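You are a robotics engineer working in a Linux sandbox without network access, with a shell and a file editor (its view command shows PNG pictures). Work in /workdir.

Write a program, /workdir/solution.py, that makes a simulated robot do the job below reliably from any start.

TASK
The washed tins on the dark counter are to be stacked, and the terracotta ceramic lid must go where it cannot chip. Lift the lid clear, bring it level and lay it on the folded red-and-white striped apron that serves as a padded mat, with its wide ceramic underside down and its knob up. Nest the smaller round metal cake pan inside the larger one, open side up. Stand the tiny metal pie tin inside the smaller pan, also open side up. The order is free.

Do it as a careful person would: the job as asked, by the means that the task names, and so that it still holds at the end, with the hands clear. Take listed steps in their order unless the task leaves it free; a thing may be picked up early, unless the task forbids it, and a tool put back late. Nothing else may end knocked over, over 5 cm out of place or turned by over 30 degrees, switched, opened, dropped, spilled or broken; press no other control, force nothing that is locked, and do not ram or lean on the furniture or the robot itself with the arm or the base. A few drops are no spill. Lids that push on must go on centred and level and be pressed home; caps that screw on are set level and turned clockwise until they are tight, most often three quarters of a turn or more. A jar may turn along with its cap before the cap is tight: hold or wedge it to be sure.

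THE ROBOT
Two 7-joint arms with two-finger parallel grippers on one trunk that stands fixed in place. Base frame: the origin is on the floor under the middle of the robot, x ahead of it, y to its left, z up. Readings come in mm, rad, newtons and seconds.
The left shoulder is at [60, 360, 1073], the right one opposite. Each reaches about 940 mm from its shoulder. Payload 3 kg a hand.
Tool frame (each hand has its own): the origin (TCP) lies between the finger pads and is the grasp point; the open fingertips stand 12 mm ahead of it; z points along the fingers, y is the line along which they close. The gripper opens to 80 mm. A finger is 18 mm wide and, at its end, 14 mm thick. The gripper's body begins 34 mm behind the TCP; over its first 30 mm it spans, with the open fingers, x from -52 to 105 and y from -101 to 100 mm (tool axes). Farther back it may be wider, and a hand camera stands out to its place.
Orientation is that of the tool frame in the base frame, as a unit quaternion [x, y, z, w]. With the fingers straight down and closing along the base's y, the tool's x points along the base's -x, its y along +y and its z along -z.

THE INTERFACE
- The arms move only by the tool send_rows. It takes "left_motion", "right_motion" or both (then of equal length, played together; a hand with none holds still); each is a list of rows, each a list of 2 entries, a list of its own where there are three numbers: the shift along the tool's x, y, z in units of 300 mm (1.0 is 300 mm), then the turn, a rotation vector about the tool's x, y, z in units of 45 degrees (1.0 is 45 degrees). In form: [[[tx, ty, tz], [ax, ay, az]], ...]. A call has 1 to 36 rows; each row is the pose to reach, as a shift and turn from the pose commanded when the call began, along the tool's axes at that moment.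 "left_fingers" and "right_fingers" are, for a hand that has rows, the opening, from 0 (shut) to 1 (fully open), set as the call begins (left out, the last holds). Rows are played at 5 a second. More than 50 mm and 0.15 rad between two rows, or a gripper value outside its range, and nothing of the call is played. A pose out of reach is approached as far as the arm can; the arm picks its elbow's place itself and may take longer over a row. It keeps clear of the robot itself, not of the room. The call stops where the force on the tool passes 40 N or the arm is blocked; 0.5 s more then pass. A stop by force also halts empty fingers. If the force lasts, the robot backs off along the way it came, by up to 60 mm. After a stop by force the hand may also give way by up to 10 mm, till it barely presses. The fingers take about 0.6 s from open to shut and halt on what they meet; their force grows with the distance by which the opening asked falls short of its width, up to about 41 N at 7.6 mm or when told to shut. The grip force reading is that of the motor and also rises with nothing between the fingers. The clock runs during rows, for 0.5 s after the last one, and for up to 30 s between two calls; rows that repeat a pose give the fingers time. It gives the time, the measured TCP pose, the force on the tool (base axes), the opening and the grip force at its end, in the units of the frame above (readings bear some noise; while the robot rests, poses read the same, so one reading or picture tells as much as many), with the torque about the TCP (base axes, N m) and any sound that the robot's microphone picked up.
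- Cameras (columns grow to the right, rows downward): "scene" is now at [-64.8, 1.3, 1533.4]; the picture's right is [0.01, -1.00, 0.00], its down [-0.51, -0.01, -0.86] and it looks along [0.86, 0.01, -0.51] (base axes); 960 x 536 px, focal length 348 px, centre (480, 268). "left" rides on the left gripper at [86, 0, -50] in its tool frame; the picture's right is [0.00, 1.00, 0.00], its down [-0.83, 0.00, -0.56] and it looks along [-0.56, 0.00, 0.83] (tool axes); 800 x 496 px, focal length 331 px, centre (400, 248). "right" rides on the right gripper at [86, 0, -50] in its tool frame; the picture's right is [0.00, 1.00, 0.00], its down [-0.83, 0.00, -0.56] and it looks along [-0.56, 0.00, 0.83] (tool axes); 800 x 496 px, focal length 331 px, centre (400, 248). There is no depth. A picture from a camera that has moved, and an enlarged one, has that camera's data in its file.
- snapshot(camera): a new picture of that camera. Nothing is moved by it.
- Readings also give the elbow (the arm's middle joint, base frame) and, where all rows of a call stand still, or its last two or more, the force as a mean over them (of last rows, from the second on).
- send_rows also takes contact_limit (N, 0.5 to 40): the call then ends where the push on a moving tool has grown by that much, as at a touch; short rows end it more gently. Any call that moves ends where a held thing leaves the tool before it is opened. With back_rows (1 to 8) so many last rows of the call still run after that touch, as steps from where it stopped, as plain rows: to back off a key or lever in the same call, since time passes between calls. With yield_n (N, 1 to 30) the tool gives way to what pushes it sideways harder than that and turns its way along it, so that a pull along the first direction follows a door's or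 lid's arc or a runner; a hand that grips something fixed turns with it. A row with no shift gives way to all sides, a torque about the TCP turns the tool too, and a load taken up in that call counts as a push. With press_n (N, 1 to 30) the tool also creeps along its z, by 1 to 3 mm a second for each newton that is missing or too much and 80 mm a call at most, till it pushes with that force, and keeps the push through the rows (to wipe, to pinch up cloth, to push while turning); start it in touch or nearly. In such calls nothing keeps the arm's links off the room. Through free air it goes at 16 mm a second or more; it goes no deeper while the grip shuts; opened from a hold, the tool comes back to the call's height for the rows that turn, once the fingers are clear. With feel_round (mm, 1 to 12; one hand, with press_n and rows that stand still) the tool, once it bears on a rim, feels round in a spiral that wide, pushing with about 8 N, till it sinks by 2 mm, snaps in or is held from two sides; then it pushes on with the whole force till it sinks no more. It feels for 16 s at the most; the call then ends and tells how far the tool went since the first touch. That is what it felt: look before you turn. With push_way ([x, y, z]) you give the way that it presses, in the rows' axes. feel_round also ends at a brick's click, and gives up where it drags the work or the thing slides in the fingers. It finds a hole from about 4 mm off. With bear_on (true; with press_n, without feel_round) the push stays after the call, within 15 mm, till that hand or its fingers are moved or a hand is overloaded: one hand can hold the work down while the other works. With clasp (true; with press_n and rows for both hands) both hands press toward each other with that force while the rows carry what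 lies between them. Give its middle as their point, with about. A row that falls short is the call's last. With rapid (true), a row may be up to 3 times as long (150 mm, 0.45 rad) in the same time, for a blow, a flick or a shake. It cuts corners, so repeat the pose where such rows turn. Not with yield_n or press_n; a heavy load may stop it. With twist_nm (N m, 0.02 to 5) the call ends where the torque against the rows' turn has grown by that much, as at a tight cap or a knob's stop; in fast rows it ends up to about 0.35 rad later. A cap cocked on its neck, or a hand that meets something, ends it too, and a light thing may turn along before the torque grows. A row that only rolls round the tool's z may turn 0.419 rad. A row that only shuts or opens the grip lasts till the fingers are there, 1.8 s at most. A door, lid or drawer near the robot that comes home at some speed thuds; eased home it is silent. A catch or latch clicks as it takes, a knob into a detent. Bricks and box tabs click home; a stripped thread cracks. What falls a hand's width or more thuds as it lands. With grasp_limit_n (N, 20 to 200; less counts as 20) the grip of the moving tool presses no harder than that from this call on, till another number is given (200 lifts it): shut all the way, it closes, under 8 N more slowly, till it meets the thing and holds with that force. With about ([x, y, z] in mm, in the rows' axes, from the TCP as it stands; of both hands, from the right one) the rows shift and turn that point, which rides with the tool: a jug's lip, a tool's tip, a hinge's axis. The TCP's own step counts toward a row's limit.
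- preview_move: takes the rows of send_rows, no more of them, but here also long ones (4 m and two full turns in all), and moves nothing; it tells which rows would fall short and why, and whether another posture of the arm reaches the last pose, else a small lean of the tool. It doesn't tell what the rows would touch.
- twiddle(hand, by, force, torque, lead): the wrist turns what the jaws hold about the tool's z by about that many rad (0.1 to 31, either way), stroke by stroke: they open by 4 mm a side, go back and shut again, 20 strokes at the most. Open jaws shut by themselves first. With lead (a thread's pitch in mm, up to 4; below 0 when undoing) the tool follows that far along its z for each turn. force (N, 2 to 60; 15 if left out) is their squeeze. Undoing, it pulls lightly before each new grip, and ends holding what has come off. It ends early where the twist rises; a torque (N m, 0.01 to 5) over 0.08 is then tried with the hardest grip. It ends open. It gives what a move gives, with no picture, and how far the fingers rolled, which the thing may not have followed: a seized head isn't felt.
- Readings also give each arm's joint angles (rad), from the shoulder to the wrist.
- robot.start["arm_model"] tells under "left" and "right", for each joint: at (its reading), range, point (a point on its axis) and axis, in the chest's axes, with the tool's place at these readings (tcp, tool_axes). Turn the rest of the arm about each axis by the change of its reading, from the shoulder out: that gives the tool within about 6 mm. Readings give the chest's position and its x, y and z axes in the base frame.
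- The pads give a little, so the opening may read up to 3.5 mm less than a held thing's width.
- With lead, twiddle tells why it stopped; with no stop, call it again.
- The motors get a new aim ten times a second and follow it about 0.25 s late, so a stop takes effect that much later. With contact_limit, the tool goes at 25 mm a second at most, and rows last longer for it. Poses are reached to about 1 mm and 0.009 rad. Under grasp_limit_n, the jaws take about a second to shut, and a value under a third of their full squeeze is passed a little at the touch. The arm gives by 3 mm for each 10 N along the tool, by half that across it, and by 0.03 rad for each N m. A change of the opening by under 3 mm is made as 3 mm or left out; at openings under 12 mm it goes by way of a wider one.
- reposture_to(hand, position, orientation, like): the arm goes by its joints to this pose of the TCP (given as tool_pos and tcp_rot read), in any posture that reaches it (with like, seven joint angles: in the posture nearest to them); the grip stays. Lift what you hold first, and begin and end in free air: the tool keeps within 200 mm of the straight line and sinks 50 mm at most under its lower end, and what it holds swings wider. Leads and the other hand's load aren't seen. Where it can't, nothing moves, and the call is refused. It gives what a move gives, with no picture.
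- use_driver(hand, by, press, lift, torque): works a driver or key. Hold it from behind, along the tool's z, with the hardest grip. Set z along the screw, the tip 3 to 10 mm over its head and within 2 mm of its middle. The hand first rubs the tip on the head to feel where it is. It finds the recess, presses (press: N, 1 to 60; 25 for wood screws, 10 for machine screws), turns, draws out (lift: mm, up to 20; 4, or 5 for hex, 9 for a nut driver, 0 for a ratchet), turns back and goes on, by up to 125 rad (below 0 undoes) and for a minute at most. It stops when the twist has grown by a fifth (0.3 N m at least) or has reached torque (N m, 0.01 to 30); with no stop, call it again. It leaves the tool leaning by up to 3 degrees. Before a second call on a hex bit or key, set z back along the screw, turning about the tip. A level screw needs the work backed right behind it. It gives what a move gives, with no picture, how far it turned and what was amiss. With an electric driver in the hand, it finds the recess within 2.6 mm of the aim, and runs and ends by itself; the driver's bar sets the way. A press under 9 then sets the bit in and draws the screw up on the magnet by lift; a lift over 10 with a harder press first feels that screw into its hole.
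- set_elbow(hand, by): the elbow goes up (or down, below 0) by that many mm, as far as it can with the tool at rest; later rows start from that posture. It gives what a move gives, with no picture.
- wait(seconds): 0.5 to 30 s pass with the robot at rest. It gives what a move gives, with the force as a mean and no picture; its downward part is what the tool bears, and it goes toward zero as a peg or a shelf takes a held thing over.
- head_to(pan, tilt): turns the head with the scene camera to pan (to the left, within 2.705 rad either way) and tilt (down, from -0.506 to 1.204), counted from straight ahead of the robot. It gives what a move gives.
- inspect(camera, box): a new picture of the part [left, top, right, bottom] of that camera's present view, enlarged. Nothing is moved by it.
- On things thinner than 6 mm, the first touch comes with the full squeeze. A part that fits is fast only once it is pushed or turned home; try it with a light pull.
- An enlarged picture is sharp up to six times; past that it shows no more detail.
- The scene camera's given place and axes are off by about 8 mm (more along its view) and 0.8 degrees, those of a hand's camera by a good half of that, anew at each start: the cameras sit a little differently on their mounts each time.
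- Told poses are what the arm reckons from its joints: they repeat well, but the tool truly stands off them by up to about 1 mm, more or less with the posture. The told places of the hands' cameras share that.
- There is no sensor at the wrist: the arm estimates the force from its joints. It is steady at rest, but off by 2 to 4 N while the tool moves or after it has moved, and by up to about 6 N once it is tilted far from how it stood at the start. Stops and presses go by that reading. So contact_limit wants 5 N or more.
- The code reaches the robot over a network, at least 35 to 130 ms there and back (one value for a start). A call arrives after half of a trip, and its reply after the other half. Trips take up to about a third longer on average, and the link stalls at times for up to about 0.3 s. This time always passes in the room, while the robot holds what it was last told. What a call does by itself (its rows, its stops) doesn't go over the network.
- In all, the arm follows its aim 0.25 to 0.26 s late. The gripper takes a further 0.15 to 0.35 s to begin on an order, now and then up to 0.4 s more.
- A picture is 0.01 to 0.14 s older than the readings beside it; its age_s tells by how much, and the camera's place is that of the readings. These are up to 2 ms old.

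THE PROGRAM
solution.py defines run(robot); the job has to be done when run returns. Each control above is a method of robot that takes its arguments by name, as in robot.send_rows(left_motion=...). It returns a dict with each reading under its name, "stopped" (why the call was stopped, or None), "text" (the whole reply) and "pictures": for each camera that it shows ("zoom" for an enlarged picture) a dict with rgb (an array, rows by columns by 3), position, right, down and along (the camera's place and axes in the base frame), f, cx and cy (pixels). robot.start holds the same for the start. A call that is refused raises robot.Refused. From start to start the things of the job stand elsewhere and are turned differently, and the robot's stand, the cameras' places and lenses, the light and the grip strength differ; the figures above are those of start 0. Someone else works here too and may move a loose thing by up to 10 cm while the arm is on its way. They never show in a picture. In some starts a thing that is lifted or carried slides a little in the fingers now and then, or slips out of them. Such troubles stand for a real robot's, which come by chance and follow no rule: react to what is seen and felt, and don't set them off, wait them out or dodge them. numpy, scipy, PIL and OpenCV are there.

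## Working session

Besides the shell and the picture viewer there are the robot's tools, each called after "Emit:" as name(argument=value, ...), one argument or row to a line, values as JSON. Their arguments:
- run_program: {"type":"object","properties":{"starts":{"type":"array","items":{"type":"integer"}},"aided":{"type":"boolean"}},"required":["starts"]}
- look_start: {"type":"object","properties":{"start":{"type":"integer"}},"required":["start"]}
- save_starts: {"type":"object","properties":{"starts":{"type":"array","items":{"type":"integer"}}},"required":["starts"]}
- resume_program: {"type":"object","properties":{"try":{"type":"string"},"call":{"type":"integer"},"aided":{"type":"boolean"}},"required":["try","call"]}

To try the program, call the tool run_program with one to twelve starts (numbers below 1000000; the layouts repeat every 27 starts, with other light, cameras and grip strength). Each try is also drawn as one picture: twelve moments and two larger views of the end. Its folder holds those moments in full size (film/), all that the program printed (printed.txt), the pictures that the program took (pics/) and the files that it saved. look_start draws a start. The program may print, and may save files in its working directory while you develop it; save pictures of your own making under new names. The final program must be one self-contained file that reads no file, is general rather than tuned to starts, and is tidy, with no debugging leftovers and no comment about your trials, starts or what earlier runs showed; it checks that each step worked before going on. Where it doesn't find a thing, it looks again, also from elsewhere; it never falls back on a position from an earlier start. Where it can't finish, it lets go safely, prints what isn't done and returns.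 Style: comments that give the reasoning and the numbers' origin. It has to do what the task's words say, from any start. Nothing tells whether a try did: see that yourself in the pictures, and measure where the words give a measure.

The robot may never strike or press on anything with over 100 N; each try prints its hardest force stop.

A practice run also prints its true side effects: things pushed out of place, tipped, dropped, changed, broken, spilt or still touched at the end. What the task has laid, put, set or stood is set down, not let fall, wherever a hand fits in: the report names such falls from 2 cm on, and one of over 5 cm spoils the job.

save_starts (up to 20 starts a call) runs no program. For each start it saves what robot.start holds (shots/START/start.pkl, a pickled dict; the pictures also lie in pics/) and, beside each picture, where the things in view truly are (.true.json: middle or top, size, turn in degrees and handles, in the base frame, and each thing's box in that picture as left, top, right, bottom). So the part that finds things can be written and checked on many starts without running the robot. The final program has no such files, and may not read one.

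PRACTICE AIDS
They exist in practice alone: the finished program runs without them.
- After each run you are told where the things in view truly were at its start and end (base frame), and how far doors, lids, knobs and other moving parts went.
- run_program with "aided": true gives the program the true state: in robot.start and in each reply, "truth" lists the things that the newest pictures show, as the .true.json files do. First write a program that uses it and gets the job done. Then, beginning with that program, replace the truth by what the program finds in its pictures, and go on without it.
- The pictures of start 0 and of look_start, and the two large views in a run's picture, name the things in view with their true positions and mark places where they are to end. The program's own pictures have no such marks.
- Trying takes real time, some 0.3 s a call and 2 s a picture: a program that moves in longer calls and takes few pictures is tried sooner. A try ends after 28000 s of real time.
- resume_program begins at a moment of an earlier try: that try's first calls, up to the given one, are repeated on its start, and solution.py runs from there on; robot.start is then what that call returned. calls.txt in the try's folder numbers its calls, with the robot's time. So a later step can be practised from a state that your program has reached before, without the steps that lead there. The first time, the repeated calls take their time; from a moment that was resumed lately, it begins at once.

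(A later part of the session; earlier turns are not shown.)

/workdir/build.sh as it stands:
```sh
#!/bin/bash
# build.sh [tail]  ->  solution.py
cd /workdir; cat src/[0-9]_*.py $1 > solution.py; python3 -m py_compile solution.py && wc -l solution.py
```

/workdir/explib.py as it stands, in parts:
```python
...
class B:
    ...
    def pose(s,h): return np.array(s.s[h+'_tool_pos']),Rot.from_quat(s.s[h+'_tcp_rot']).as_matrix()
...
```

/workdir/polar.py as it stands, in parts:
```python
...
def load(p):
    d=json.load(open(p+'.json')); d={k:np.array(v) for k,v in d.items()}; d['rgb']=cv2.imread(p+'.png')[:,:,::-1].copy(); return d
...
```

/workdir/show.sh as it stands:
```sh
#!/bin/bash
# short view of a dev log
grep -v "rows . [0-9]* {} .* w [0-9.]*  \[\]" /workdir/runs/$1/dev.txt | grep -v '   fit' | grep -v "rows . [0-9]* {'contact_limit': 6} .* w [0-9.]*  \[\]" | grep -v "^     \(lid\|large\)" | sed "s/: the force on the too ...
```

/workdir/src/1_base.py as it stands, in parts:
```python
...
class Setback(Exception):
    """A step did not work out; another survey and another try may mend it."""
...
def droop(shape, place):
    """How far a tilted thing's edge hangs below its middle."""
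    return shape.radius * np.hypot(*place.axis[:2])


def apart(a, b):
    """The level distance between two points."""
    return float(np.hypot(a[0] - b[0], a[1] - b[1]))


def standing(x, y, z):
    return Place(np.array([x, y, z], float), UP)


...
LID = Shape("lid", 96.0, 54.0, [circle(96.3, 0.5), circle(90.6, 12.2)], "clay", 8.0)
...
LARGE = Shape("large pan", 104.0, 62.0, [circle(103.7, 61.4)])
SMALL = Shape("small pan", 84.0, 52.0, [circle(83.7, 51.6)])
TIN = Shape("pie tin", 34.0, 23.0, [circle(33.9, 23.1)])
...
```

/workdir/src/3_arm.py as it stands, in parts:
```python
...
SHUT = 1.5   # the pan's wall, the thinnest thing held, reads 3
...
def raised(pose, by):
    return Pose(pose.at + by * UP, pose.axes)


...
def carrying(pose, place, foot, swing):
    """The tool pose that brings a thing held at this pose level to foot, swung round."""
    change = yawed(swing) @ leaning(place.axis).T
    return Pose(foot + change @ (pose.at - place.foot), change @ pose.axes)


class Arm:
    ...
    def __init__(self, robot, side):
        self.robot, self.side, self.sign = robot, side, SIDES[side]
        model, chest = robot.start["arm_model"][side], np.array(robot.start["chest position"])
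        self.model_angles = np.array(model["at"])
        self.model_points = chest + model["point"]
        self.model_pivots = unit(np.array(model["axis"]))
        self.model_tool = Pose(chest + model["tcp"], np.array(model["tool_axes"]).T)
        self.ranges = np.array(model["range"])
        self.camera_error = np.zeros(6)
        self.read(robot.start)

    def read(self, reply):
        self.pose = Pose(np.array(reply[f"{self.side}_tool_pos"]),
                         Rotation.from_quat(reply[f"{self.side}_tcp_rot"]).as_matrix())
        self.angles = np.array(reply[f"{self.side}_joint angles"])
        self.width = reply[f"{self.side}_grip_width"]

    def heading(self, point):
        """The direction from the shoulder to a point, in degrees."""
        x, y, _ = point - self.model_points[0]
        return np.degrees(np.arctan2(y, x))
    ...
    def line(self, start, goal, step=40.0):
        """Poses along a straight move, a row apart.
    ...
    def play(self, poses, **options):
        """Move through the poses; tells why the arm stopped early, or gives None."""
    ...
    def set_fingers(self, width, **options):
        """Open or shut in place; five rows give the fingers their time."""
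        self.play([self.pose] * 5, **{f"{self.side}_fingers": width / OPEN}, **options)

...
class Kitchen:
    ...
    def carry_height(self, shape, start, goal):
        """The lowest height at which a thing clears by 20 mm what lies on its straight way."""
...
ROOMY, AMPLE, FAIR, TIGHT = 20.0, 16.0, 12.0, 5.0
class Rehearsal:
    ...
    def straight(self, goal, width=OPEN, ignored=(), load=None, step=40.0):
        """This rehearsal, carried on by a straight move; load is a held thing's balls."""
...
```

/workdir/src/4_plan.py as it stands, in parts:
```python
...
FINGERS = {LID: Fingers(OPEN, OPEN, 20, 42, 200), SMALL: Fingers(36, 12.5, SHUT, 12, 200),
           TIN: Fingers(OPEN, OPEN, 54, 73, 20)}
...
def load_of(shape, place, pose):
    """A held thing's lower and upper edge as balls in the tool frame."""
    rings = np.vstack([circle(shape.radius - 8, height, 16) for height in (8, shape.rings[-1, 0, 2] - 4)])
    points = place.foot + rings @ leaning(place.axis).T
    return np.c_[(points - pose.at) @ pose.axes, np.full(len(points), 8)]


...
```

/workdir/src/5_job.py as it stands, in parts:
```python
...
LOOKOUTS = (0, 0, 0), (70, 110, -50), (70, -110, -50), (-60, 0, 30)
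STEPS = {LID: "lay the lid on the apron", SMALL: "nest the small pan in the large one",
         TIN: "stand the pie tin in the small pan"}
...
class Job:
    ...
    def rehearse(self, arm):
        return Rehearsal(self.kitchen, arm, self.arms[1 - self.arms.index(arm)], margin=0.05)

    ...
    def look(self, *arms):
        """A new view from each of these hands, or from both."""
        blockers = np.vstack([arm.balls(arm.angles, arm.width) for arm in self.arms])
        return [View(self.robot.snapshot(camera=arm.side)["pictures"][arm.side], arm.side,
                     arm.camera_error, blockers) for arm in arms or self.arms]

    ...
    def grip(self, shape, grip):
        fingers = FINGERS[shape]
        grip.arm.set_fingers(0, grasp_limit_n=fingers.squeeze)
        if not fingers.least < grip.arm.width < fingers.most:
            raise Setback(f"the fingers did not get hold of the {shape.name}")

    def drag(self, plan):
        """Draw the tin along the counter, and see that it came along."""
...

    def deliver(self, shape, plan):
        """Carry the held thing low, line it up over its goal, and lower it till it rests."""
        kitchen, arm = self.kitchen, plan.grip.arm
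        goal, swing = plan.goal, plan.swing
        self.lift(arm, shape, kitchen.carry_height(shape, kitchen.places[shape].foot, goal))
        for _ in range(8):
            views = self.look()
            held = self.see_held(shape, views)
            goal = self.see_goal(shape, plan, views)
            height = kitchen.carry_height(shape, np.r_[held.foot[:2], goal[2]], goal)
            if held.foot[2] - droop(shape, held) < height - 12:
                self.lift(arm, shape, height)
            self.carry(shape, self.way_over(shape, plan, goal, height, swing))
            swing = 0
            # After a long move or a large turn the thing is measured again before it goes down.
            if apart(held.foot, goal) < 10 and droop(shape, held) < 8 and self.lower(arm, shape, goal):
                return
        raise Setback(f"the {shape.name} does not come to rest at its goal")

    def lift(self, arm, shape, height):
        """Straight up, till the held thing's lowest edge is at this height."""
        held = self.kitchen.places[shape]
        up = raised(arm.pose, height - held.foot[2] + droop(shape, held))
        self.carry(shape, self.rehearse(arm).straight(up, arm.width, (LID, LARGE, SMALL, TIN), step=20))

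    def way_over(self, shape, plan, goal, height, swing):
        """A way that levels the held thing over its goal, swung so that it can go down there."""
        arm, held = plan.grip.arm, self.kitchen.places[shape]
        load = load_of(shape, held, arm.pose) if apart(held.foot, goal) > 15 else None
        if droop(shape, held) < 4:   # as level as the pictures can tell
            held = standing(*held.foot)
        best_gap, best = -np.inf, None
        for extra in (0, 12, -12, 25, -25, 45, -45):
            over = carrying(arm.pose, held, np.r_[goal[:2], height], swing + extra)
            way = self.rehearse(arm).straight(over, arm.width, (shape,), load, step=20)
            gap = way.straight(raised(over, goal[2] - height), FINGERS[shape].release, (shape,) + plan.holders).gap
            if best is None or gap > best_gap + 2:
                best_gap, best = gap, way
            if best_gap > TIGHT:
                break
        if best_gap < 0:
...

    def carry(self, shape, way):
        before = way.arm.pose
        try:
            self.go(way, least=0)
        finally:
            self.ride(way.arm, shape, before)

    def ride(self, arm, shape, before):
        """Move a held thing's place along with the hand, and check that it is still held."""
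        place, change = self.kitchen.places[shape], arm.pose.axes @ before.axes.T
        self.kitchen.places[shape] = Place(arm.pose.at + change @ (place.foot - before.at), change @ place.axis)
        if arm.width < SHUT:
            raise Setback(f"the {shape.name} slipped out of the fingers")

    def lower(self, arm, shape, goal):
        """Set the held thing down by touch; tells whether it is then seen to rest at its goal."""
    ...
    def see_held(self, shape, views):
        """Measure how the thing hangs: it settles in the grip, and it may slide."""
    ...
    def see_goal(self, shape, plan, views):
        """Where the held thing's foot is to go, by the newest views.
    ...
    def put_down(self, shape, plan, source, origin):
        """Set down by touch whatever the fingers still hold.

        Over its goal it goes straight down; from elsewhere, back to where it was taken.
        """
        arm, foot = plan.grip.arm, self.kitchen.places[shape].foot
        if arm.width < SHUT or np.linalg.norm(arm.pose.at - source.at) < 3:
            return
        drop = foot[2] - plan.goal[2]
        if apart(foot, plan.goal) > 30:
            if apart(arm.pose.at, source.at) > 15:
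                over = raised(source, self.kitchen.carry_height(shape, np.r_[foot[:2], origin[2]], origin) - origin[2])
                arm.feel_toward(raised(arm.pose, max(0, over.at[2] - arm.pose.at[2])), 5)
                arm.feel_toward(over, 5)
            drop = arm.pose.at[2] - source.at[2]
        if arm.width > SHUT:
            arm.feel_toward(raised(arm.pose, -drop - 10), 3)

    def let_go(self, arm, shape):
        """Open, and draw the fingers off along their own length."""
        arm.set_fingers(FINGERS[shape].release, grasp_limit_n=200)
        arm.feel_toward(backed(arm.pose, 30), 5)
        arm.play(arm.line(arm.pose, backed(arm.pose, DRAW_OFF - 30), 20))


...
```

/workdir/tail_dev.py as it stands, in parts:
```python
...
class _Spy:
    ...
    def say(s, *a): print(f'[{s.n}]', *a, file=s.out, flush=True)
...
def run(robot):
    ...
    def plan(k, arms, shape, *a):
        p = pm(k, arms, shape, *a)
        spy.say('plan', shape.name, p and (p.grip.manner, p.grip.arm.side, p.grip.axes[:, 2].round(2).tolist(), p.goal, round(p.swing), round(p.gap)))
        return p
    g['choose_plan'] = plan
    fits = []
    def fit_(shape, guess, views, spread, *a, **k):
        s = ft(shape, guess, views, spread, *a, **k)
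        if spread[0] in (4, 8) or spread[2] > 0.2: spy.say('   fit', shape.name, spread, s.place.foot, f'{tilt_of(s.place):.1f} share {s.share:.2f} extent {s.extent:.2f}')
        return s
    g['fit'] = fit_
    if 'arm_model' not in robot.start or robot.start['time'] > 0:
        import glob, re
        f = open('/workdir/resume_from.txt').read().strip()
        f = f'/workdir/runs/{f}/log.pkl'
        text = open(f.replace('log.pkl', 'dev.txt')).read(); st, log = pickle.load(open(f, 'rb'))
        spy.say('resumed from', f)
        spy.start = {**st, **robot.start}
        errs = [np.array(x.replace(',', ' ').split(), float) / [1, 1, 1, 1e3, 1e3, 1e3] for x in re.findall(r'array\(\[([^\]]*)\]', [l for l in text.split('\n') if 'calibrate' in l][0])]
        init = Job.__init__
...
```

Emit:
resume_program(
  try="018_start10",
  call=84,
  aided=true,
)

```text
start 10: the program ran to its end; ended at 171 s after 16 calls; force stops 0; side effects: none; picture: runs/019_start10/film.png
truly, at the start (base frame, mm): filter lid middle [643.0, -153.0, 993.0], turned 0.0 degrees; folded apron middle [682.0, -432.0, 915.0], turned 107.0 degrees; small cake pan middle [599.0, 123.0, 931.0], turned -10.0 degrees; empty pie tin middle [795.0, 183.0, 917.0], turned 34.0 degrees; dirty pan top [599.0, 123.0, 909.0], turned -10.0 degrees; cocoa tub lid middle [680.0, 332.0, 1086.0], turned 0.0 degrees; round cake pan middle [640.0, -153.0, 936.0], turned 0.0 degrees; cocoa tub middle [680.0, 332.0, 996.0], turned 0.0 degrees; yellow macaron drawer middle [899.0, -294.0, 1273.0], slid to 0.0 (shut 0.0, open 115.0); green macaron drawer middle [899.0, -166.0, 1273.0], slid to 0.0 (shut 0.0, open 115.0); purple butterfly drawer middle [899.0, -294.0, 1358.0], slid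 to 0.0 (shut 0.0, open 115.0); pink macaron drawer middle [899.0, -38.0, 1273.0], slid to 0.0 (shut 0.0, open 115.0); orange butterfly drawer middle [899.0, -422.0, 1358.0], slid to 0.0 (shut 0.0, open 115.0); green leaf drawer middle [899.0, -38.0, 1358.0], slid to 0.0 (shut 0.0, open 115.0); oats tub lid middle [705.0, 527.0, 1076.0], turned 0.0 degrees; lid middle [900.0, 412.0, 1260.0], turned -70.0 degrees
truly, at the end (base frame, mm): filter lid middle [682.0, -425.0, 952.0], turned -17.0 degrees; folded apron middle [682.0, -432.0, 915.0], turned 107.0 degrees; small cake pan middle [643.0, -155.0, 935.0], turned -14.0 degrees; round pan top [637.0, -150.0, 909.0], turned 0.0 degrees; empty pie tin middle [806.0, 138.0, 917.0], turned 94.0 degrees; dirty pan top [643.0, -155.0, 913.0], turned -14.0 degrees; round cake pan middle [637.0, -150.0, 936.0], turned 0.0 degrees; cocoa tub middle [680.0, 332.0, 996.0], turned 0.0 degrees; cocoa tub lid middle [680.0, 332.0, 1086.0], turned 0.0 degrees; pink macaron drawer middle [899.0, -38.0, 1273.0], slid to 0.0 (shut 0.0, open 115.0); counter middle drawer middle [676.0, 100.0, 691.0], slid to 0.0 (shut 0.0, open 330.0); brown macaron drawer middle [899.0, -422.0, 1273.0], slid to 0.0 (shut 0.0, open 115.0); orange butterfly drawer middle [899.0, -422.0, 1358.0], slid to 0.0 (shut 0.0, open 115.0); yellow macaron drawer middle [899.0, -294.0, 1273.0], slid to 0.0 (shut 0.0, open 115.0); purple butterfly drawer middle [899.0, -294.0, 1358.0], slid to 0.0 (shut 0.0, open 115.0); white heart drawer middle [899.0, -422.0, 1443.0], slid to 0.0 (shut 0.0, open 115.0)
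truly, parts that move: yellow macaron drawer slides from 0 (shut) to 115 (open) mm: 0 at the start, 0 to 0 on the way, 0 at the end; green macaron drawer slides from 0 (shut) to 115 (open) mm: 0 at the start, 0 to 0 on the way, 0 at the end; purple butterfly drawer slides from 0 (shut) to 115 (open) mm: 0 at the start, 0 to 0 on the way, 0 at the end; pink macaron drawer slides from 0 (shut) to 115 (open) mm: 0 at the start, 0 to 0 on the way, 0 at the end; orange butterfly drawer slides from 0 (shut) to 115 (open) mm: 0 at the start, 0 to 0 on the way, 0 at the end; green leaf drawer slides from 0 (shut) to 115 (open) mm: 0 at the start, 0 to 0 on the way, 0 at the end; gold star drawer slides from 0 (shut) to 115 (open) mm: 0 at the start, 0 to 0 on the way, 0 at the end; white heart drawer slides from 0 (shut) to 115 (open) mm: 0 at the start, 0 to 0 on the way, 0 at the end
wait 159.8 [794.4, 183.4, 1013.1] 66.7 ([794.0, 183.0, 1000.0], 0)
wait 163.5 [794.4, 183.4, 1013.1] 66.7 ([794.0, 183.0, 1000.0], 0)
164.7 [787.3, 165.0, 1013.5] 66.7 16.7 ([786.0, 165.0, 999.0], 0) None
165.9 [779.2, 147.3, 1013.2] 66.7 17.1 ([779.0, 147.0, 1000.0], 0) None
167.0 [770.6, 129.3, 1013.1] 66.7 16.7 ([770.0, 129.0, 999.0], 0) None
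168.8 [762.6, 110.7, 1012.8] 54.9 0.1 ([806.0, 138.0, 917.0], 0) stopped in row 2 (left hand): the held thing left the tool; the commanded pose is now the measured one
169.9 [754.9, 92.7, 1013.1] 31.0 0.0 ([806.0, 138.0, 917.0], 0) None
171.3 [746.5, 74.8, 1012.4] 0.0 9.0 ([806.0, 138.0, 917.0], 0) None
```

```bash
cd /workdir && python3 - <<'E'
p='src/3_arm.py'; s=open(p).read()
s=s.replace('''        self.camera_error = np.zeros(6)
        self.read(robot.start)
''','''        self.camera_error = np.zeros(6)
        self.loaded = False   # whether the fingers hold a thing
        self.read(robot.start)
''')
s=s.replace('''        self.width = reply[f"{self.side}_grip_width"]
''','''        self.width = reply[f"{self.side}_grip_width"]
        # Gently closing fingers are still wide apart when the robot tells of the loss.
        if self.width < SHUT or "left the tool" in (reply.get("stopped") or ""):
            self.loaded = False
''')
open(p,'w').write(s)
p='src/5_job.py'; s=open(p).read()
s=s.replace('''            raise Setback(f"the fingers did not get hold of the {shape.name}")
''','''            raise Setback(f"the fingers did not get hold of the {shape.name}")
        grip.arm.loaded = True
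''')
s=s.replace('''        if arm.width < SHUT:
            raise Setback(f"the {shape.name} slipped''','''        if not arm.loaded:
            raise Setback(f"the {shape.name} slipped''')
s=s.replace("if arm.width < SHUT or np.linalg.norm(arm.pose.at - source.at) < 3:","if not arm.loaded or np.linalg.norm(arm.pose.at - source.at) < 3:")
s=s.replace("        if arm.width > SHUT:\n","        if arm.loaded:\n")
s=s.replace('''        arm.set_fingers(FINGERS[shape].release, grasp_limit_n=200)
''','''        arm.set_fingers(FINGERS[shape].release, grasp_limit_n=200)
        arm.loaded = False
''')
open(p,'w').write(s)
p='tail_dev.py'; s=open(p).read()
s=s.replace('''    if 'arm_model' not in''','''    import json, os
    sab = json.load(open('/workdir/sabotage.json')) if os.path.exists('/workdir/sabotage.json') else {}
    wo = Job.way_over
    def way_over(job, shape, plan, goal, height, swing):
        todo = sab.get(shape.name); held = job.kitchen.places[shape]
        if todo and (plan.holders or shape is LID) and np.abs(height - held.foot[2]) < 30:
            off = np.r_[todo.pop(0), 0]; arm = plan.grip.arm
            job.carry(shape, wo(job, shape, plan, goal + off, height, swing))
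            arm.play([arm.pose], **{arm.side + '_fingers': 1.0 if shape is not SMALL else 0.3})
            arm.set_fingers(0); spy.say('SABOTAGE', off, arm.width)
            job.ride(arm, shape, arm.pose)
        return wo(job, shape, plan, goal, height, swing)
    Job.way_over = way_over
    only = sab.get('until')
    if only:
        for k_ in list(STEPS):
            if k_.name not in only: del STEPS[k_]
    if 'arm_model' not in''')
open(p,'w').write(s)
E
echo '{"small pan": [[-10,150],[-10,100],[0,60],[10,35]], "until": ["lid","small pan"]}' > sabotage.json; echo 018_start1 > resume_from.txt; ./build.sh tail_dev.py; grep -n "move .*lid" -A2 runs/018_start1/dev.txt | cut -c1-120
```

```text
1403 solution.py
50:[45] move 79s lid
51-[46]   rows r 9 {} [569.4, -406.4, 1296.5] F [-2.1, -2.4, -1.0] w 79.6  []
52-[48] survey 7s wall 1013.5 end -528.5 tub [713.8 369.4 900.9] apron Mat(foot=array([ 722.5, -418.5,  925. ]), yaw=21)
```

Emit:
resume_program(
  try="018_start1",
  call=46,
  aided=true,
)

```text
start 1: the program ran to its end; ended at 187 s after 52 calls; force stops 0; side effects: none; picture: runs/020_start1/film.png
truly, at the start (base frame, mm): filter lid middle [676.0, -120.0, 993.0], turned 0.0 degrees; folded apron middle [726.0, -426.0, 915.0], turned 111.0 degrees; small cake pan middle [686.0, 111.0, 931.0], turned -119.0 degrees; empty pie tin middle [851.0, 225.0, 917.0], turned -99.0 degrees; dirty pan top [686.0, 111.0, 909.0], turned -119.0 degrees; cocoa tub lid middle [713.0, 365.0, 1086.0], turned 0.0 degrees; round cake pan middle [673.0, -120.0, 936.0], turned 0.0 degrees; cocoa tub middle [713.0, 365.0, 996.0], turned 0.0 degrees; yellow macaron drawer middle [899.0, -294.0, 1273.0], slid to 0.0 (shut 0.0, open 115.0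); green macaron drawer middle [899.0, -166.0, 1273.0], slid to 0.0 (shut 0.0, open 115.0); purple butterfly drawer middle [899.0, -294.0, 1358.0], slid to 0.0 (shut 0.0, open 115.0); brown leaf drawer middle [899.0, -166.0, 1358.0], slid to 0.0 (shut 0.0, open 115.0); pink macaron drawer middle [899.0, -38.0, 1273.0], slid to 0.0 (shut 0.0, open 115.0); red heart drawer middle [899.0, -294.0, 1443.0], slid to 0.0 (shut 0.0, open 115.0); blue star drawer middle [899.0, -166.0, 1443.0], slid to 0.0 (shut 0.0, open 115.0); green leaf drawer middle [899.0, -38.0, 1358.0], slid to 0.0 (shut 0.0, open 115.0)
truly, at the end (base frame, mm): filter lid middle [726.0, -421.0, 952.0], turned -13.0 degrees; folded apron middle [726.0, -426.0, 915.0], turned 111.0 degrees; small cake pan middle [683.0, -129.0, 935.0], turned -123.0 degrees; round pan top [679.0, -122.0, 909.0], turned 0.0 degrees; empty pie tin middle [851.0, 225.0, 917.0], turned -99.0 degrees; dirty pan top [683.0, -129.0, 913.0], turned -123.0 degrees; cocoa tub lid middle [713.0, 365.0, 1086.0], turned 0.0 degrees; brown macaron drawer middle [899.0, -422.0, 1273.0], slid to 0.0 (shut 0.0, open 115.0); orange butterfly drawer middle [899.0, -422.0, 1358.0], slid to 0.0 (shut 0.0, open 115.0); yellow macaron drawer middle [899.0, -294.0, 1273.0], slid to 0.0 (shut 0.0, open 115.0); purple butterfly drawer middle [899.0, -294.0, 1358.0], slid to 0.0 (shut 0.0, open 115.0); white heart drawer middle [899.0, -422.0, 1443.0], slid to 0.0 (shut 0.0, open 115.0); red heart drawer middle [899.0, -294.0, 1443.0], slid to 0.0 (shut 0.0, open 115.0); pink macaron drawer middle [899.0, -38.0, 1273.0], slid to 0.0 (shut 0.0, open 115.0); cocoa tub middle [713.0, 365.0, 996.0], turned 0.0 degrees; green leaf drawer middle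 [899.0, -38.0, 1358.0], slid to 0.0 (shut 0.0, open 115.0)
truly, parts that move: yellow macaron drawer slides from 0 (shut) to 115 (open) mm: 0 at the start, 0 to 0 on the way, 0 at the end; green macaron drawer slides from 0 (shut) to 115 (open) mm: 0 at the start, 0 to 0 on the way, 0 at the end; purple butterfly drawer slides from 0 (shut) to 115 (open) mm: 0 at the start, 0 to 0 on the way, 0 at the end; brown leaf drawer slides from 0 (shut) to 115 (open) mm: 0 at the start, 0 to 0 on the way, 0 at the end; pink macaron drawer slides from 0 (shut) to 115 (open) mm: 0 at the start, 0 to 0 on the way, 0 at the end; red heart drawer slides from 0 (shut) to 115 (open) mm: 0 at the start, 0 to 0 on the way, 0 at the end; blue star drawer slides from 0 (shut) to 115 (open) mm: 0 at the start, 0 to 0 on the way, 0 at the end; green leaf drawer slides from 0 (shut) to 115 (open) mm: 0 at the start, 0 to 0 on the way, 0 at the end
Setback: the small pan slipped out of the fingers
Done: the lid lies on the apron, and the pans and the tin are nested.
```

```bash
cd /workdir && ./show.sh 020_start1 140 | grep -v "^ pie tin" | head -90
```

```text
[0] resumed from /workdir/runs/018_start1/log.pkl
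[2] survey 3s wall 1013.5 end -528.5 tub [713.8 369.5 900.8] ([ 725.5, -421.5, 925. ]), yaw=21)
 small pan [685.6 112.2 903. ] tilt 0.6 err [-0.6 1. -2. ] true tilt 0
[2] plan small pan ('lift', 'left', [0.15, -0.06, -0.99], array([ 672.1, -119. , 907.2]), -8, 23)
[4] rows l 6 {'left_fingers': 0.45} [616.3, 140.0, 1014.5] F [-0.7, 0.1, -0.8] w 35.5 []
[8] reach_for 22s small pan [685.5 112.1 903.5] tilt 0.2 err [-0.5 1.2 -1.5] true tilt 0
[9] rows l 6 {'left_fingers': 0.0, 200} [616.0, 140.1, 940.3] F [0.9, -0.3, -0.8] w 2.7 []
[12] see_held 0s small pan [688.2 120.8 987.2] tilt 1.6 err [ 0.6 0.2 -1.8] true tilt 1
[12] see_goal 0s [ 681.3 -121.3 907.2]
[14] rows l 2 {'left_fingers': 0.3} [602.0, 58.4, 1021.5] F [-0.3, 0.7, -1.2] w 23.8 []
[15] rows l 6 {'left_fingers': 0.0} [602.0, 58.4, 1021.5] F [-0.4, 0.7, -1.2] w 0.0 []
[15] SABOTAGE [-10 150 0] 0.0
[16] rows l 6 {'left_fingers': 0.15625, 200} [602.0, 58.4, 1021.5] F [-0.3, 0.7, -1.1] w 12.1 []
[18] move RAISED Setback('the small pan slipped out of the fingers')
[20] rows l 6 {'left_fingers': 1.0} [569.3, 176.1, 1296.3] F [0.7, 0.2, -0.1] w 80.0 []
[22] survey 21s wall 1013.5 end -528.5 tub [713.9 369.3 901.1] ([ 725.5, -421.5, 925. ]), yaw=21)
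 small pan [666. 23.6 940.1] tilt 30.0 err [-0.8 0.6 -1.4] true tilt 30
[22] plan small pan ('lift', 'left', [0.14, -0.08, -0.99], array([ 672.1, -119.2, 907.5]), -5, 16)
[25] rows l 6 {'left_fingers': 0.45} [601.5, 73.6, 1029.4] F [1.5, 1.4, -2.7] w 35.9 []
[29] reach_for 53s small pan [666.7 24.1 939.6] tilt 30.0 err [-0.1 1. -1.8] true tilt 30
[30] rows l 6 {'left_fingers': 0.0, 200} [601.4, 73.5, 955.8] F [1.3, 0.2, 0.4] w 2.7 []
[33] see_held 0s small pan [ 669.9 26.7 1025.4] tilt 31.6 err [ 1.5 -1.7 -1.5] true tilt 30
[33] see_goal 0s [ 679.9 -124. 907.5]
[36] see_held 0s small pan [ 678.1 -121.9 987.2] tilt 1.7 err [-0.8 0.4 -0.8] true tilt 2
[36] see_goal 0s [ 680.1 -123.5 907.5]
[38] rows l 2 {'left_fingers': 0.3} [607.7, 10.3, 1024.6] F [1.0, 0.6, -0.8] w 23.8 []
[39] rows l 6 {'left_fingers': 0.0} [607.7, 10.7, 1024.8] F [1.7, 1.2, -0.1] w 5.5 []
[39] SABOTAGE [-10 100 0] 5.5
[41] rows l 15 {'contact_limit': 6} [617.0, -87.6, 966.6] F [0.1, 1.0, -0.8] w 5.5 stopped in row 15 (left hand)
[42] rows l 3 {'contact_limit': 6} [617.2, -88.1, 966.5] F [0.9, 0.5, -1.1] w 5.5 stopped in row 3 (left hand)
[44] see_held 0s small pan [ 682.2 -128.3 908.1] tilt 0.5 err [-0.6 0.7 -0.9] true tilt 0
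[44] lower 17s True
[45] rows l 6 {'left_fingers': 0.15625, 200} [617.4, -88.1, 966.6] F [0.1, 0.1, -1.6] w 12.5 []
[47] move 127s small pan
[50] rows l 6 {'left_fingers': 1.0} [569.5, 176.8, 1296.1] F [-0.7, 2.1, 0.4] w 80.0 []
[52] survey 24s wall 1012.0 end -530.0 tub [713.7 369.2 900.7] ([ 724., -420., 925.]), yaw=21)
 small pan [ 682.5 -128.3 907.3] tilt 0.7 err [-0.8 0.7 -1.7] true tilt 0
```

```bash
cd /workdir && python3 - <<'E'
p='tail_dev.py'; s=open(p).read()
s=s.replace("            arm.set_fingers(0); spy.say","            arm.play(arm.line(arm.pose, raised(arm.pose, 50))); arm.set_fingers(0); spy.say")
open(p,'w').write(s)
E
echo '{"small pan": [[-10,100],[0,70],[10,45],[0,30]], "until": ["lid","small pan"]}' > sabotage.json; ./build.sh tail_dev.py
```

```text
1403 solution.py
```

Emit:
resume_program(
  try="018_start1",
  call=46,
  aided=true,
)

```text
start 1: the program ran to its end; ended at 182 s after 49 calls; force stops 0; side effects: none; picture: runs/021_start1/film.png
truly, at the start (base frame, mm): filter lid middle [676.0, -120.0, 993.0], turned 0.0 degrees; folded apron middle [726.0, -426.0, 915.0], turned 111.0 degrees; small cake pan middle [686.0, 111.0, 931.0], turned -119.0 degrees; empty pie tin middle [851.0, 225.0, 917.0], turned -99.0 degrees; dirty pan top [686.0, 111.0, 909.0], turned -119.0 degrees; cocoa tub lid middle [713.0, 365.0, 1086.0], turned 0.0 degrees; round cake pan middle [673.0, -120.0, 936.0], turned 0.0 degrees; cocoa tub middle [713.0, 365.0, 996.0], turned 0.0 degrees; yellow macaron drawer middle [899.0, -294.0, 1273.0], slid to 0.0 (shut 0.0, open 115.0); green macaron drawer middle [899.0, -166.0, 1273.0], slid to 0.0 (shut 0.0, open 115.0); purple butterfly drawer middle [899.0, -294.0,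 1358.0], slid to 0.0 (shut 0.0, open 115.0); brown leaf drawer middle [899.0, -166.0, 1358.0], slid to 0.0 (shut 0.0, open 115.0); pink macaron drawer middle [899.0, -38.0, 1273.0], slid to 0.0 (shut 0.0, open 115.0); red heart drawer middle [899.0, -294.0, 1443.0], slid to 0.0 (shut 0.0, open 115.0); blue star drawer middle [899.0, -166.0, 1443.0], slid to 0.0 (shut 0.0, open 115.0); green leaf drawer middle [899.0, -38.0, 1358.0], slid to 0.0 (shut 0.0, open 115.0)
truly, at the end (base frame, mm): filter lid middle [726.0, -421.0, 952.0], turned -13.0 degrees; folded apron middle [726.0, -426.0, 915.0], turned 111.0 degrees; small cake pan middle [673.0, -118.0, 935.0], turned -173.0 degrees; round pan top [673.0, -120.0, 909.0], turned 0.0 degrees; empty pie tin middle [851.0, 225.0, 917.0], turned -99.0 degrees; dirty pan top [673.0, -118.0, 913.0], turned -173.0 degrees; cocoa tub lid middle [713.0, 365.0, 1086.0], turned 0.0 degrees; brown macaron drawer middle [899.0, -422.0, 1273.0], slid to 0.0 (shut 0.0, open 115.0); orange butterfly drawer middle [899.0, -422.0, 1358.0], slid to 0.0 (shut 0.0, open 115.0); yellow macaron drawer middle [899.0, -294.0, 1273.0], slid to 0.0 (shut 0.0, open 115.0); purple butterfly drawer middle [899.0, -294.0, 1358.0], slid to 0.0 (shut 0.0, open 115.0); white heart drawer middle [899.0, -422.0, 1443.0], slid to 0.0 (shut 0.0, open 115.0); red heart drawer middle [899.0, -294.0, 1443.0], slid to 0.0 (shut 0.0, open 115.0); pink macaron drawer middle [899.0, -38.0, 1273.0], slid to 0.0 (shut 0.0, open 115.0); cocoa tub middle [713.0, 365.0, 996.0], turned 0.0 degrees; green leaf drawer middle [899.0, -38.0, 1358.0], slid to 0.0 (shut 0.0, open 115.0)
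truly, parts that move: yellow macaron drawer slides from 0 (shut) to 115 (open) mm: 0 at the start, 0 to 0 on the way, 0 at the end; green macaron drawer slides from 0 (shut) to 115 (open) mm: 0 at the start, 0 to 0 on the way, 0 at the end; purple butterfly drawer slides from 0 (shut) to 115 (open) mm: 0 at the start, 0 to 0 on the way, 0 at the end; brown leaf drawer slides from 0 (shut) to 115 (open) mm: 0 at the start, 0 to 0 on the way, 0 at the end; pink macaron drawer slides from 0 (shut) to 115 (open) mm: 0 at the start, 0 to 0 on the way, 0 at the end; red heart drawer slides from 0 (shut) to 115 (open) mm: 0 at the start, 0 to 0 on the way, 0 at the end; blue star drawer slides from 0 (shut) to 115 (open) mm: 0 at the start, 0 to 0 on the way, 0 at the end; green leaf drawer slides from 0 (shut) to 115 (open) mm: 0 at the start, 0 to 0 on the way, 0 at the end
Setback: the small pan slipped out of the fingers
Setback: the small pan slipped out of the fingers
Done: the lid lies on the apron, and the pans and the tin are nested.
```

```bash
cd /workdir && ./show.sh 021_start1 140 | grep -v "^ pie tin\|_fingers': [01].[0-9]*}" | head -90
```

```text
[0] resumed from /workdir/runs/018_start1/log.pkl
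[2] survey 3s wall 1012.0 end -528.5 tub [714. 369.5 900.9] ([ 724. , -421.5, 925. ]), yaw=21)
 small pan [685.6 112.1 903. ] tilt 0.6 err [-0.6 1. -2. ] true tilt 0
[2] plan small pan ('lift', 'left', [0.15, -0.06, -0.99], array([ 672.1, -119. , 907.2]), -8, 23)
[8] reach_for 20s small pan [685.5 112. 903.5] tilt 0.2 err [-0.6 1.1 -1.5] true tilt 0
[9] rows l 6 {'left_fingers': 0.0, 200} [616.3, 139.8, 940.5] F [1.2, 0.2, -0.2] w 2.7 []
[12] see_held 0s small pan [687.8 120.5 987.8] tilt 2.1 err [ 0. 0. -2.2] true tilt 2
[12] see_goal 0s [ 681.1 -121.1 907.2]
[16] SABOTAGE [-10 100 0] 0.0
[17] rows l 6 {'left_fingers': 0.15625, 200} [603.4, 8.6, 1070.3] F [0.8, 1.0, -0.3] w 12.1 []
[19] move RAISED Setback('the small pan slipped out of the fingers')
[23] survey 20s wall 1013.5 end -528.5 tub [714.3 369.3 900.9] ([ 722.5, -421.5, 925. ]), yaw=21)
 small pan [662.3 18.1 941. ] tilt 31.1 err [-0.8 -0.4 -1.7] true tilt 31
[23] plan small pan ('lift', 'left', [0.14, -0.08, -0.99], array([ 672.1, -119.3, 907.4]), -43, 16)
[30] reach_for 51s small pan [662.7 18.7 941.3] tilt 31.5 err [-0.1 0.3 -1.6] true tilt 31
[31] rows l 6 {'left_fingers': 0.0, 200} [598.2, 69.2, 955.5] F [0.6, 0.8, 1.7] w 2.7 []
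[34] see_held 0s small pan [ 665.3 18.8 1029.2] tilt 37.5 err [ 0.3 -3.3 -1.2] true tilt 32
[34] see_goal 0s [ 679.4 -124.6 907.4]
[37] see_held 0s small pan [ 681.1 -121.4 986.8] tilt 6.1 err [-0.9 0.8 -1.4] true tilt 6
[37] see_goal 0s [ 675.8 -128.1 907.4]
[41] SABOTAGE [ 0 70 0] 0.0
[42] rows l 6 {'left_fingers': 0.15625, 200} [650.7, 10.2, 1073.4] F [1.1, 0.7, -0.9] w 12.1 []
[44] move RAISED Setback('the small pan slipped out of the fingers')
[49] survey 18s wall 1012.0 end -528.5 tub [713.8 369.1 900.7] ([ 724. , -421.5, 925. ]), yaw=21)
 small pan [ 672.4 -117.5 907.3] tilt 0.8 err [-0.8 0.3 -1.7] true tilt 0
```

```bash
cd /workdir && echo '{"small pan": [[-7,2]], "pie tin": [[0,0]]}' > sabotage.json; ./build.sh tail_dev.py
```

```text
1403 solution.py
```

Emit:
resume_program(
  try="018_start1",
  call=46,
  aided=true,
)

```text
start 1: the program ran to its end; ended at 204 s after 67 calls; force stops 0; side effects: empada tin was dropped, not set down; dirty pan was dropped, not set down; small cake pan was let fall 7 cm into its place; empty pie tin was let fall 6 cm into its place; picture: runs/022_start1/film.png
truly, at the start (base frame, mm): filter lid middle [676.0, -120.0, 993.0], turned 0.0 degrees; folded apron middle [726.0, -426.0, 915.0], turned 111.0 degrees; small cake pan middle [686.0, 111.0, 931.0], turned -119.0 degrees; empty pie tin middle [851.0, 225.0, 917.0], turned -99.0 degrees; dirty pan top [686.0, 111.0, 909.0], turned -119.0 degrees; cocoa tub lid middle [713.0, 365.0, 1086.0], turned 0.0 degrees; round cake pan middle [673.0, -120.0, 936.0], turned 0.0 degrees; cocoa tub middle [713.0, 365.0, 996.0], turned 0.0 degrees; yellow macaron drawer middle [899.0, -294.0, 1273.0], slid to 0.0 (shut 0.0, open 115.0);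 green macaron drawer middle [899.0, -166.0, 1273.0], slid to 0.0 (shut 0.0, open 115.0); purple butterfly drawer middle [899.0, -294.0, 1358.0], slid to 0.0 (shut 0.0, open 115.0); brown leaf drawer middle [899.0, -166.0, 1358.0], slid to 0.0 (shut 0.0, open 115.0); pink macaron drawer middle [899.0, -38.0, 1273.0], slid to 0.0 (shut 0.0, open 115.0); red heart drawer middle [899.0, -294.0, 1443.0], slid to 0.0 (shut 0.0, open 115.0); blue star drawer middle [899.0, -166.0, 1443.0], slid to 0.0 (shut 0.0, open 115.0); green leaf drawer middle [899.0, -38.0, 1358.0], slid to 0.0 (shut 0.0, open 115.0)
truly, at the end (base frame, mm): filter lid middle [726.0, -421.0, 952.0], turned -13.0 degrees; folded apron middle [726.0, -426.0, 915.0], turned 111.0 degrees; small cake pan middle [668.0, -116.0, 935.0], turned -119.0 degrees; round pan top [673.0, -120.0, 909.0], turned 0.0 degrees; empty pie tin middle [668.0, -117.0, 925.0], turned -89.0 degrees; dirty pan top [668.0, -116.0, 913.0], turned -119.0 degrees; cocoa tub lid middle [713.0, 365.0, 1086.0], turned 0.0 degrees; brown macaron drawer middle [899.0, -422.0, 1273.0], slid to 0.0 (shut 0.0, open 115.0); orange butterfly drawer middle [899.0, -422.0, 1358.0], slid to 0.0 (shut 0.0, open 115.0); yellow macaron drawer middle [899.0, -294.0, 1273.0], slid to 0.0 (shut 0.0, open 115.0); purple butterfly drawer middle [899.0, -294.0, 1358.0], slid to 0.0 (shut 0.0, open 115.0); white heart drawer middle [899.0, -422.0, 1443.0], slid to 0.0 (shut 0.0, open 115.0); red heart drawer middle [899.0, -294.0, 1443.0], slid to 0.0 (shut 0.0, open 115.0); pink macaron drawer middle [899.0, -38.0, 1273.0], slid to 0.0 (shut 0.0, open 115.0); cocoa tub middle [713.0, 365.0, 996.0], turned 0.0 degrees; green leaf drawer middle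 [899.0, -38.0, 1358.0], slid to 0.0 (shut 0.0, open 115.0)
truly, parts that move: yellow macaron drawer slides from 0 (shut) to 115 (open) mm: 0 at the start, 0 to 0 on the way, 0 at the end; green macaron drawer slides from 0 (shut) to 115 (open) mm: 0 at the start, 0 to 0 on the way, 0 at the end; purple butterfly drawer slides from 0 (shut) to 115 (open) mm: 0 at the start, 0 to 0 on the way, 0 at the end; brown leaf drawer slides from 0 (shut) to 115 (open) mm: 0 at the start, 0 to 0 on the way, 0 at the end; pink macaron drawer slides from 0 (shut) to 115 (open) mm: 0 at the start, 0 to 0 on the way, 0 at the end; red heart drawer slides from 0 (shut) to 115 (open) mm: 0 at the start, 0 to 0 on the way, 0 at the end; blue star drawer slides from 0 (shut) to 115 (open) mm: 0 at the start, 0 to 0 on the way, 0 at the end; green leaf drawer slides from 0 (shut) to 115 (open) mm: 0 at the start, 0 to 0 on the way, 0 at the end
Setback: the small pan slipped out of the fingers
Setback: the pie tin slipped out of the fingers
Done: the lid lies on the apron, and the pans and the tin are nested.
```

```bash
cd /workdir && python3 - <<'E'
p='src/5_job.py'; s=open(p).read()
old=s[s.index('    def deliver(self'):s.index('    def carry(self')]
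new='''    def deliver(self, shape, plan):
        """Carry the held thing leg by leg, line it up over its goal, and lower it till it rests.

        It is looked at after each leg, so one that sags in the fingers is raised before it
        can drag a pan along.
        """
        kitchen, arm, swing = self.kitchen, plan.grip.arm, plan.swing
        foot = kitchen.places[shape].foot
        self.lift(arm, shape, kitchen.carry_height(shape, foot, foot))
        for _ in range(24):
            views = self.look()
            held = self.see_held(shape, views)
            goal = self.see_goal(shape, plan, views)
            height = kitchen.carry_height(shape, np.r_[held.foot[:2], goal[2]], goal)
            rise = max(0, height - held.foot[2] + droop(shape, held))
            poses = arm.line(raised(arm.pose, rise), self.pose_over(shape, plan, goal, height, rise, swing), 20)
            count = int(np.ceil(len(poses) / max(1, round(apart(held.foot, goal) / LEG))))
            leg = self.leg_to(arm, shape, poses[count - 1], rise)
            if leg is None:
                self.lift(arm, shape, height)
                continue
            self.carry(shape, leg)
            swing *= 1 - count / len(poses)
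            # After a long move or a large turn the thing is measured again before it goes down.
            if apart(held.foot, goal) < 10 and droop(shape, held) < 8 and self.lower(arm, shape, goal):
                return
        raise Setback(f"the {shape.name} does not come to rest at its goal")

    def lift(self, arm, shape, height):
        """Straight up, till the held thing's lowest edge is at this height."""
        held = self.kitchen.places[shape]
        up = raised(arm.pose, height - held.foot[2] + droop(shape, held))
        self.carry(shape, self.rehearse(arm).straight(up, arm.width, (LID, LARGE, SMALL, TIN), step=20))

    def pose_over(self, shape, plan, goal, height, rise, swing):
        """The pose with the held thing level over its goal, swung so that it can go down there."""
        arm, held = plan.grip.arm, self.kitchen.places[shape]
        load = load_of(shape, held, arm.pose) if apart(held.foot, goal) > 15 else None
        risen = self.rehearse(arm).straight(raised(arm.pose, rise), arm.width, (LID, LARGE, SMALL, TIN))
        if droop(shape, held) < 4:   # as level as the pictures can tell
            held = standing(*held.foot)
        best_gap, best = -np.inf, None
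        for extra in (0, 12, -12, 25, -25, 45, -45):
            over = carrying(arm.pose, held, np.r_[goal[:2], height], swing + extra)
            gap = (risen.straight(over, arm.width, (shape,), load)
                   .straight(raised(over, goal[2] - height), FINGERS[shape].release, (shape,) + plan.holders).gap)
            if best is None or gap > best_gap + 2:
                best_gap, best = gap, over
            if best_gap > TIGHT:
                break
        if best_gap < 0:
            raise Setback(f"no clear way for the {shape.name}")
        return best

    def leg_to(self, arm, shape, stop, rise):
        """The way to the next stop, or None if the held thing has to rise first.

        While the way is open it stays low, so that a slip is only a short fall.
        """
        if rise < 12:
            return self.rehearse(arm).straight(stop, arm.width, (LID, LARGE, SMALL, TIN), step=20)
        held = self.kitchen.places[shape]
        load = load_of(shape, held, arm.pose)
        low = self.rehearse(arm).straight(raised(stop, -rise), arm.width, (shape,), load, step=20)
        if droop(shape, held) < 4 and low.straight(stop, arm.width, (shape,), load).gap > AMPLE:
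            return low
        return None

'''
s=s.replace(old,new)
s=s.replace('''STEPS = {LID''','''LEG = 70.0   # about how far a thing is carried between two looks at it
STEPS = {LID''')
open(p,'w').write(s)
p='tail_dev.py'; s=open(p).read()
a=s.index("    wo = Job.way_over"); b=s.index("    only = sab.get")
s=s[:a]+'''    wo = Job.pose_over
    def pose_over(job, shape, plan, goal, height, rise, swing):
        todo = sab.get(shape.name); held = job.kitchen.places[shape]
        if todo and (plan.holders or shape is LID):
            off = np.r_[todo.pop(0), 0]; arm = plan.grip.arm
            job.lift(arm, shape, height)
            job.carry(shape, job.leg_to(arm, shape, wo(job, shape, plan, goal + off, height, 0, swing), 0))
            arm.play([arm.pose], **{arm.side + '_fingers': 1.0 if shape is not SMALL else 0.3})
            arm.play(arm.line(arm.pose, raised(arm.pose, 50))); arm.set_fingers(0); spy.say('SABOTAGE', off, arm.width)
            job.ride(arm, shape, arm.pose)
        return wo(job, shape, plan, goal, height, rise, swing)
    Job.pose_over = pose_over
'''+s[b:]
open(p,'w').write(s)
E
echo '{}' > sabotage.json; ./build.sh tail_dev.py
```

```text
1429 solution.py
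```

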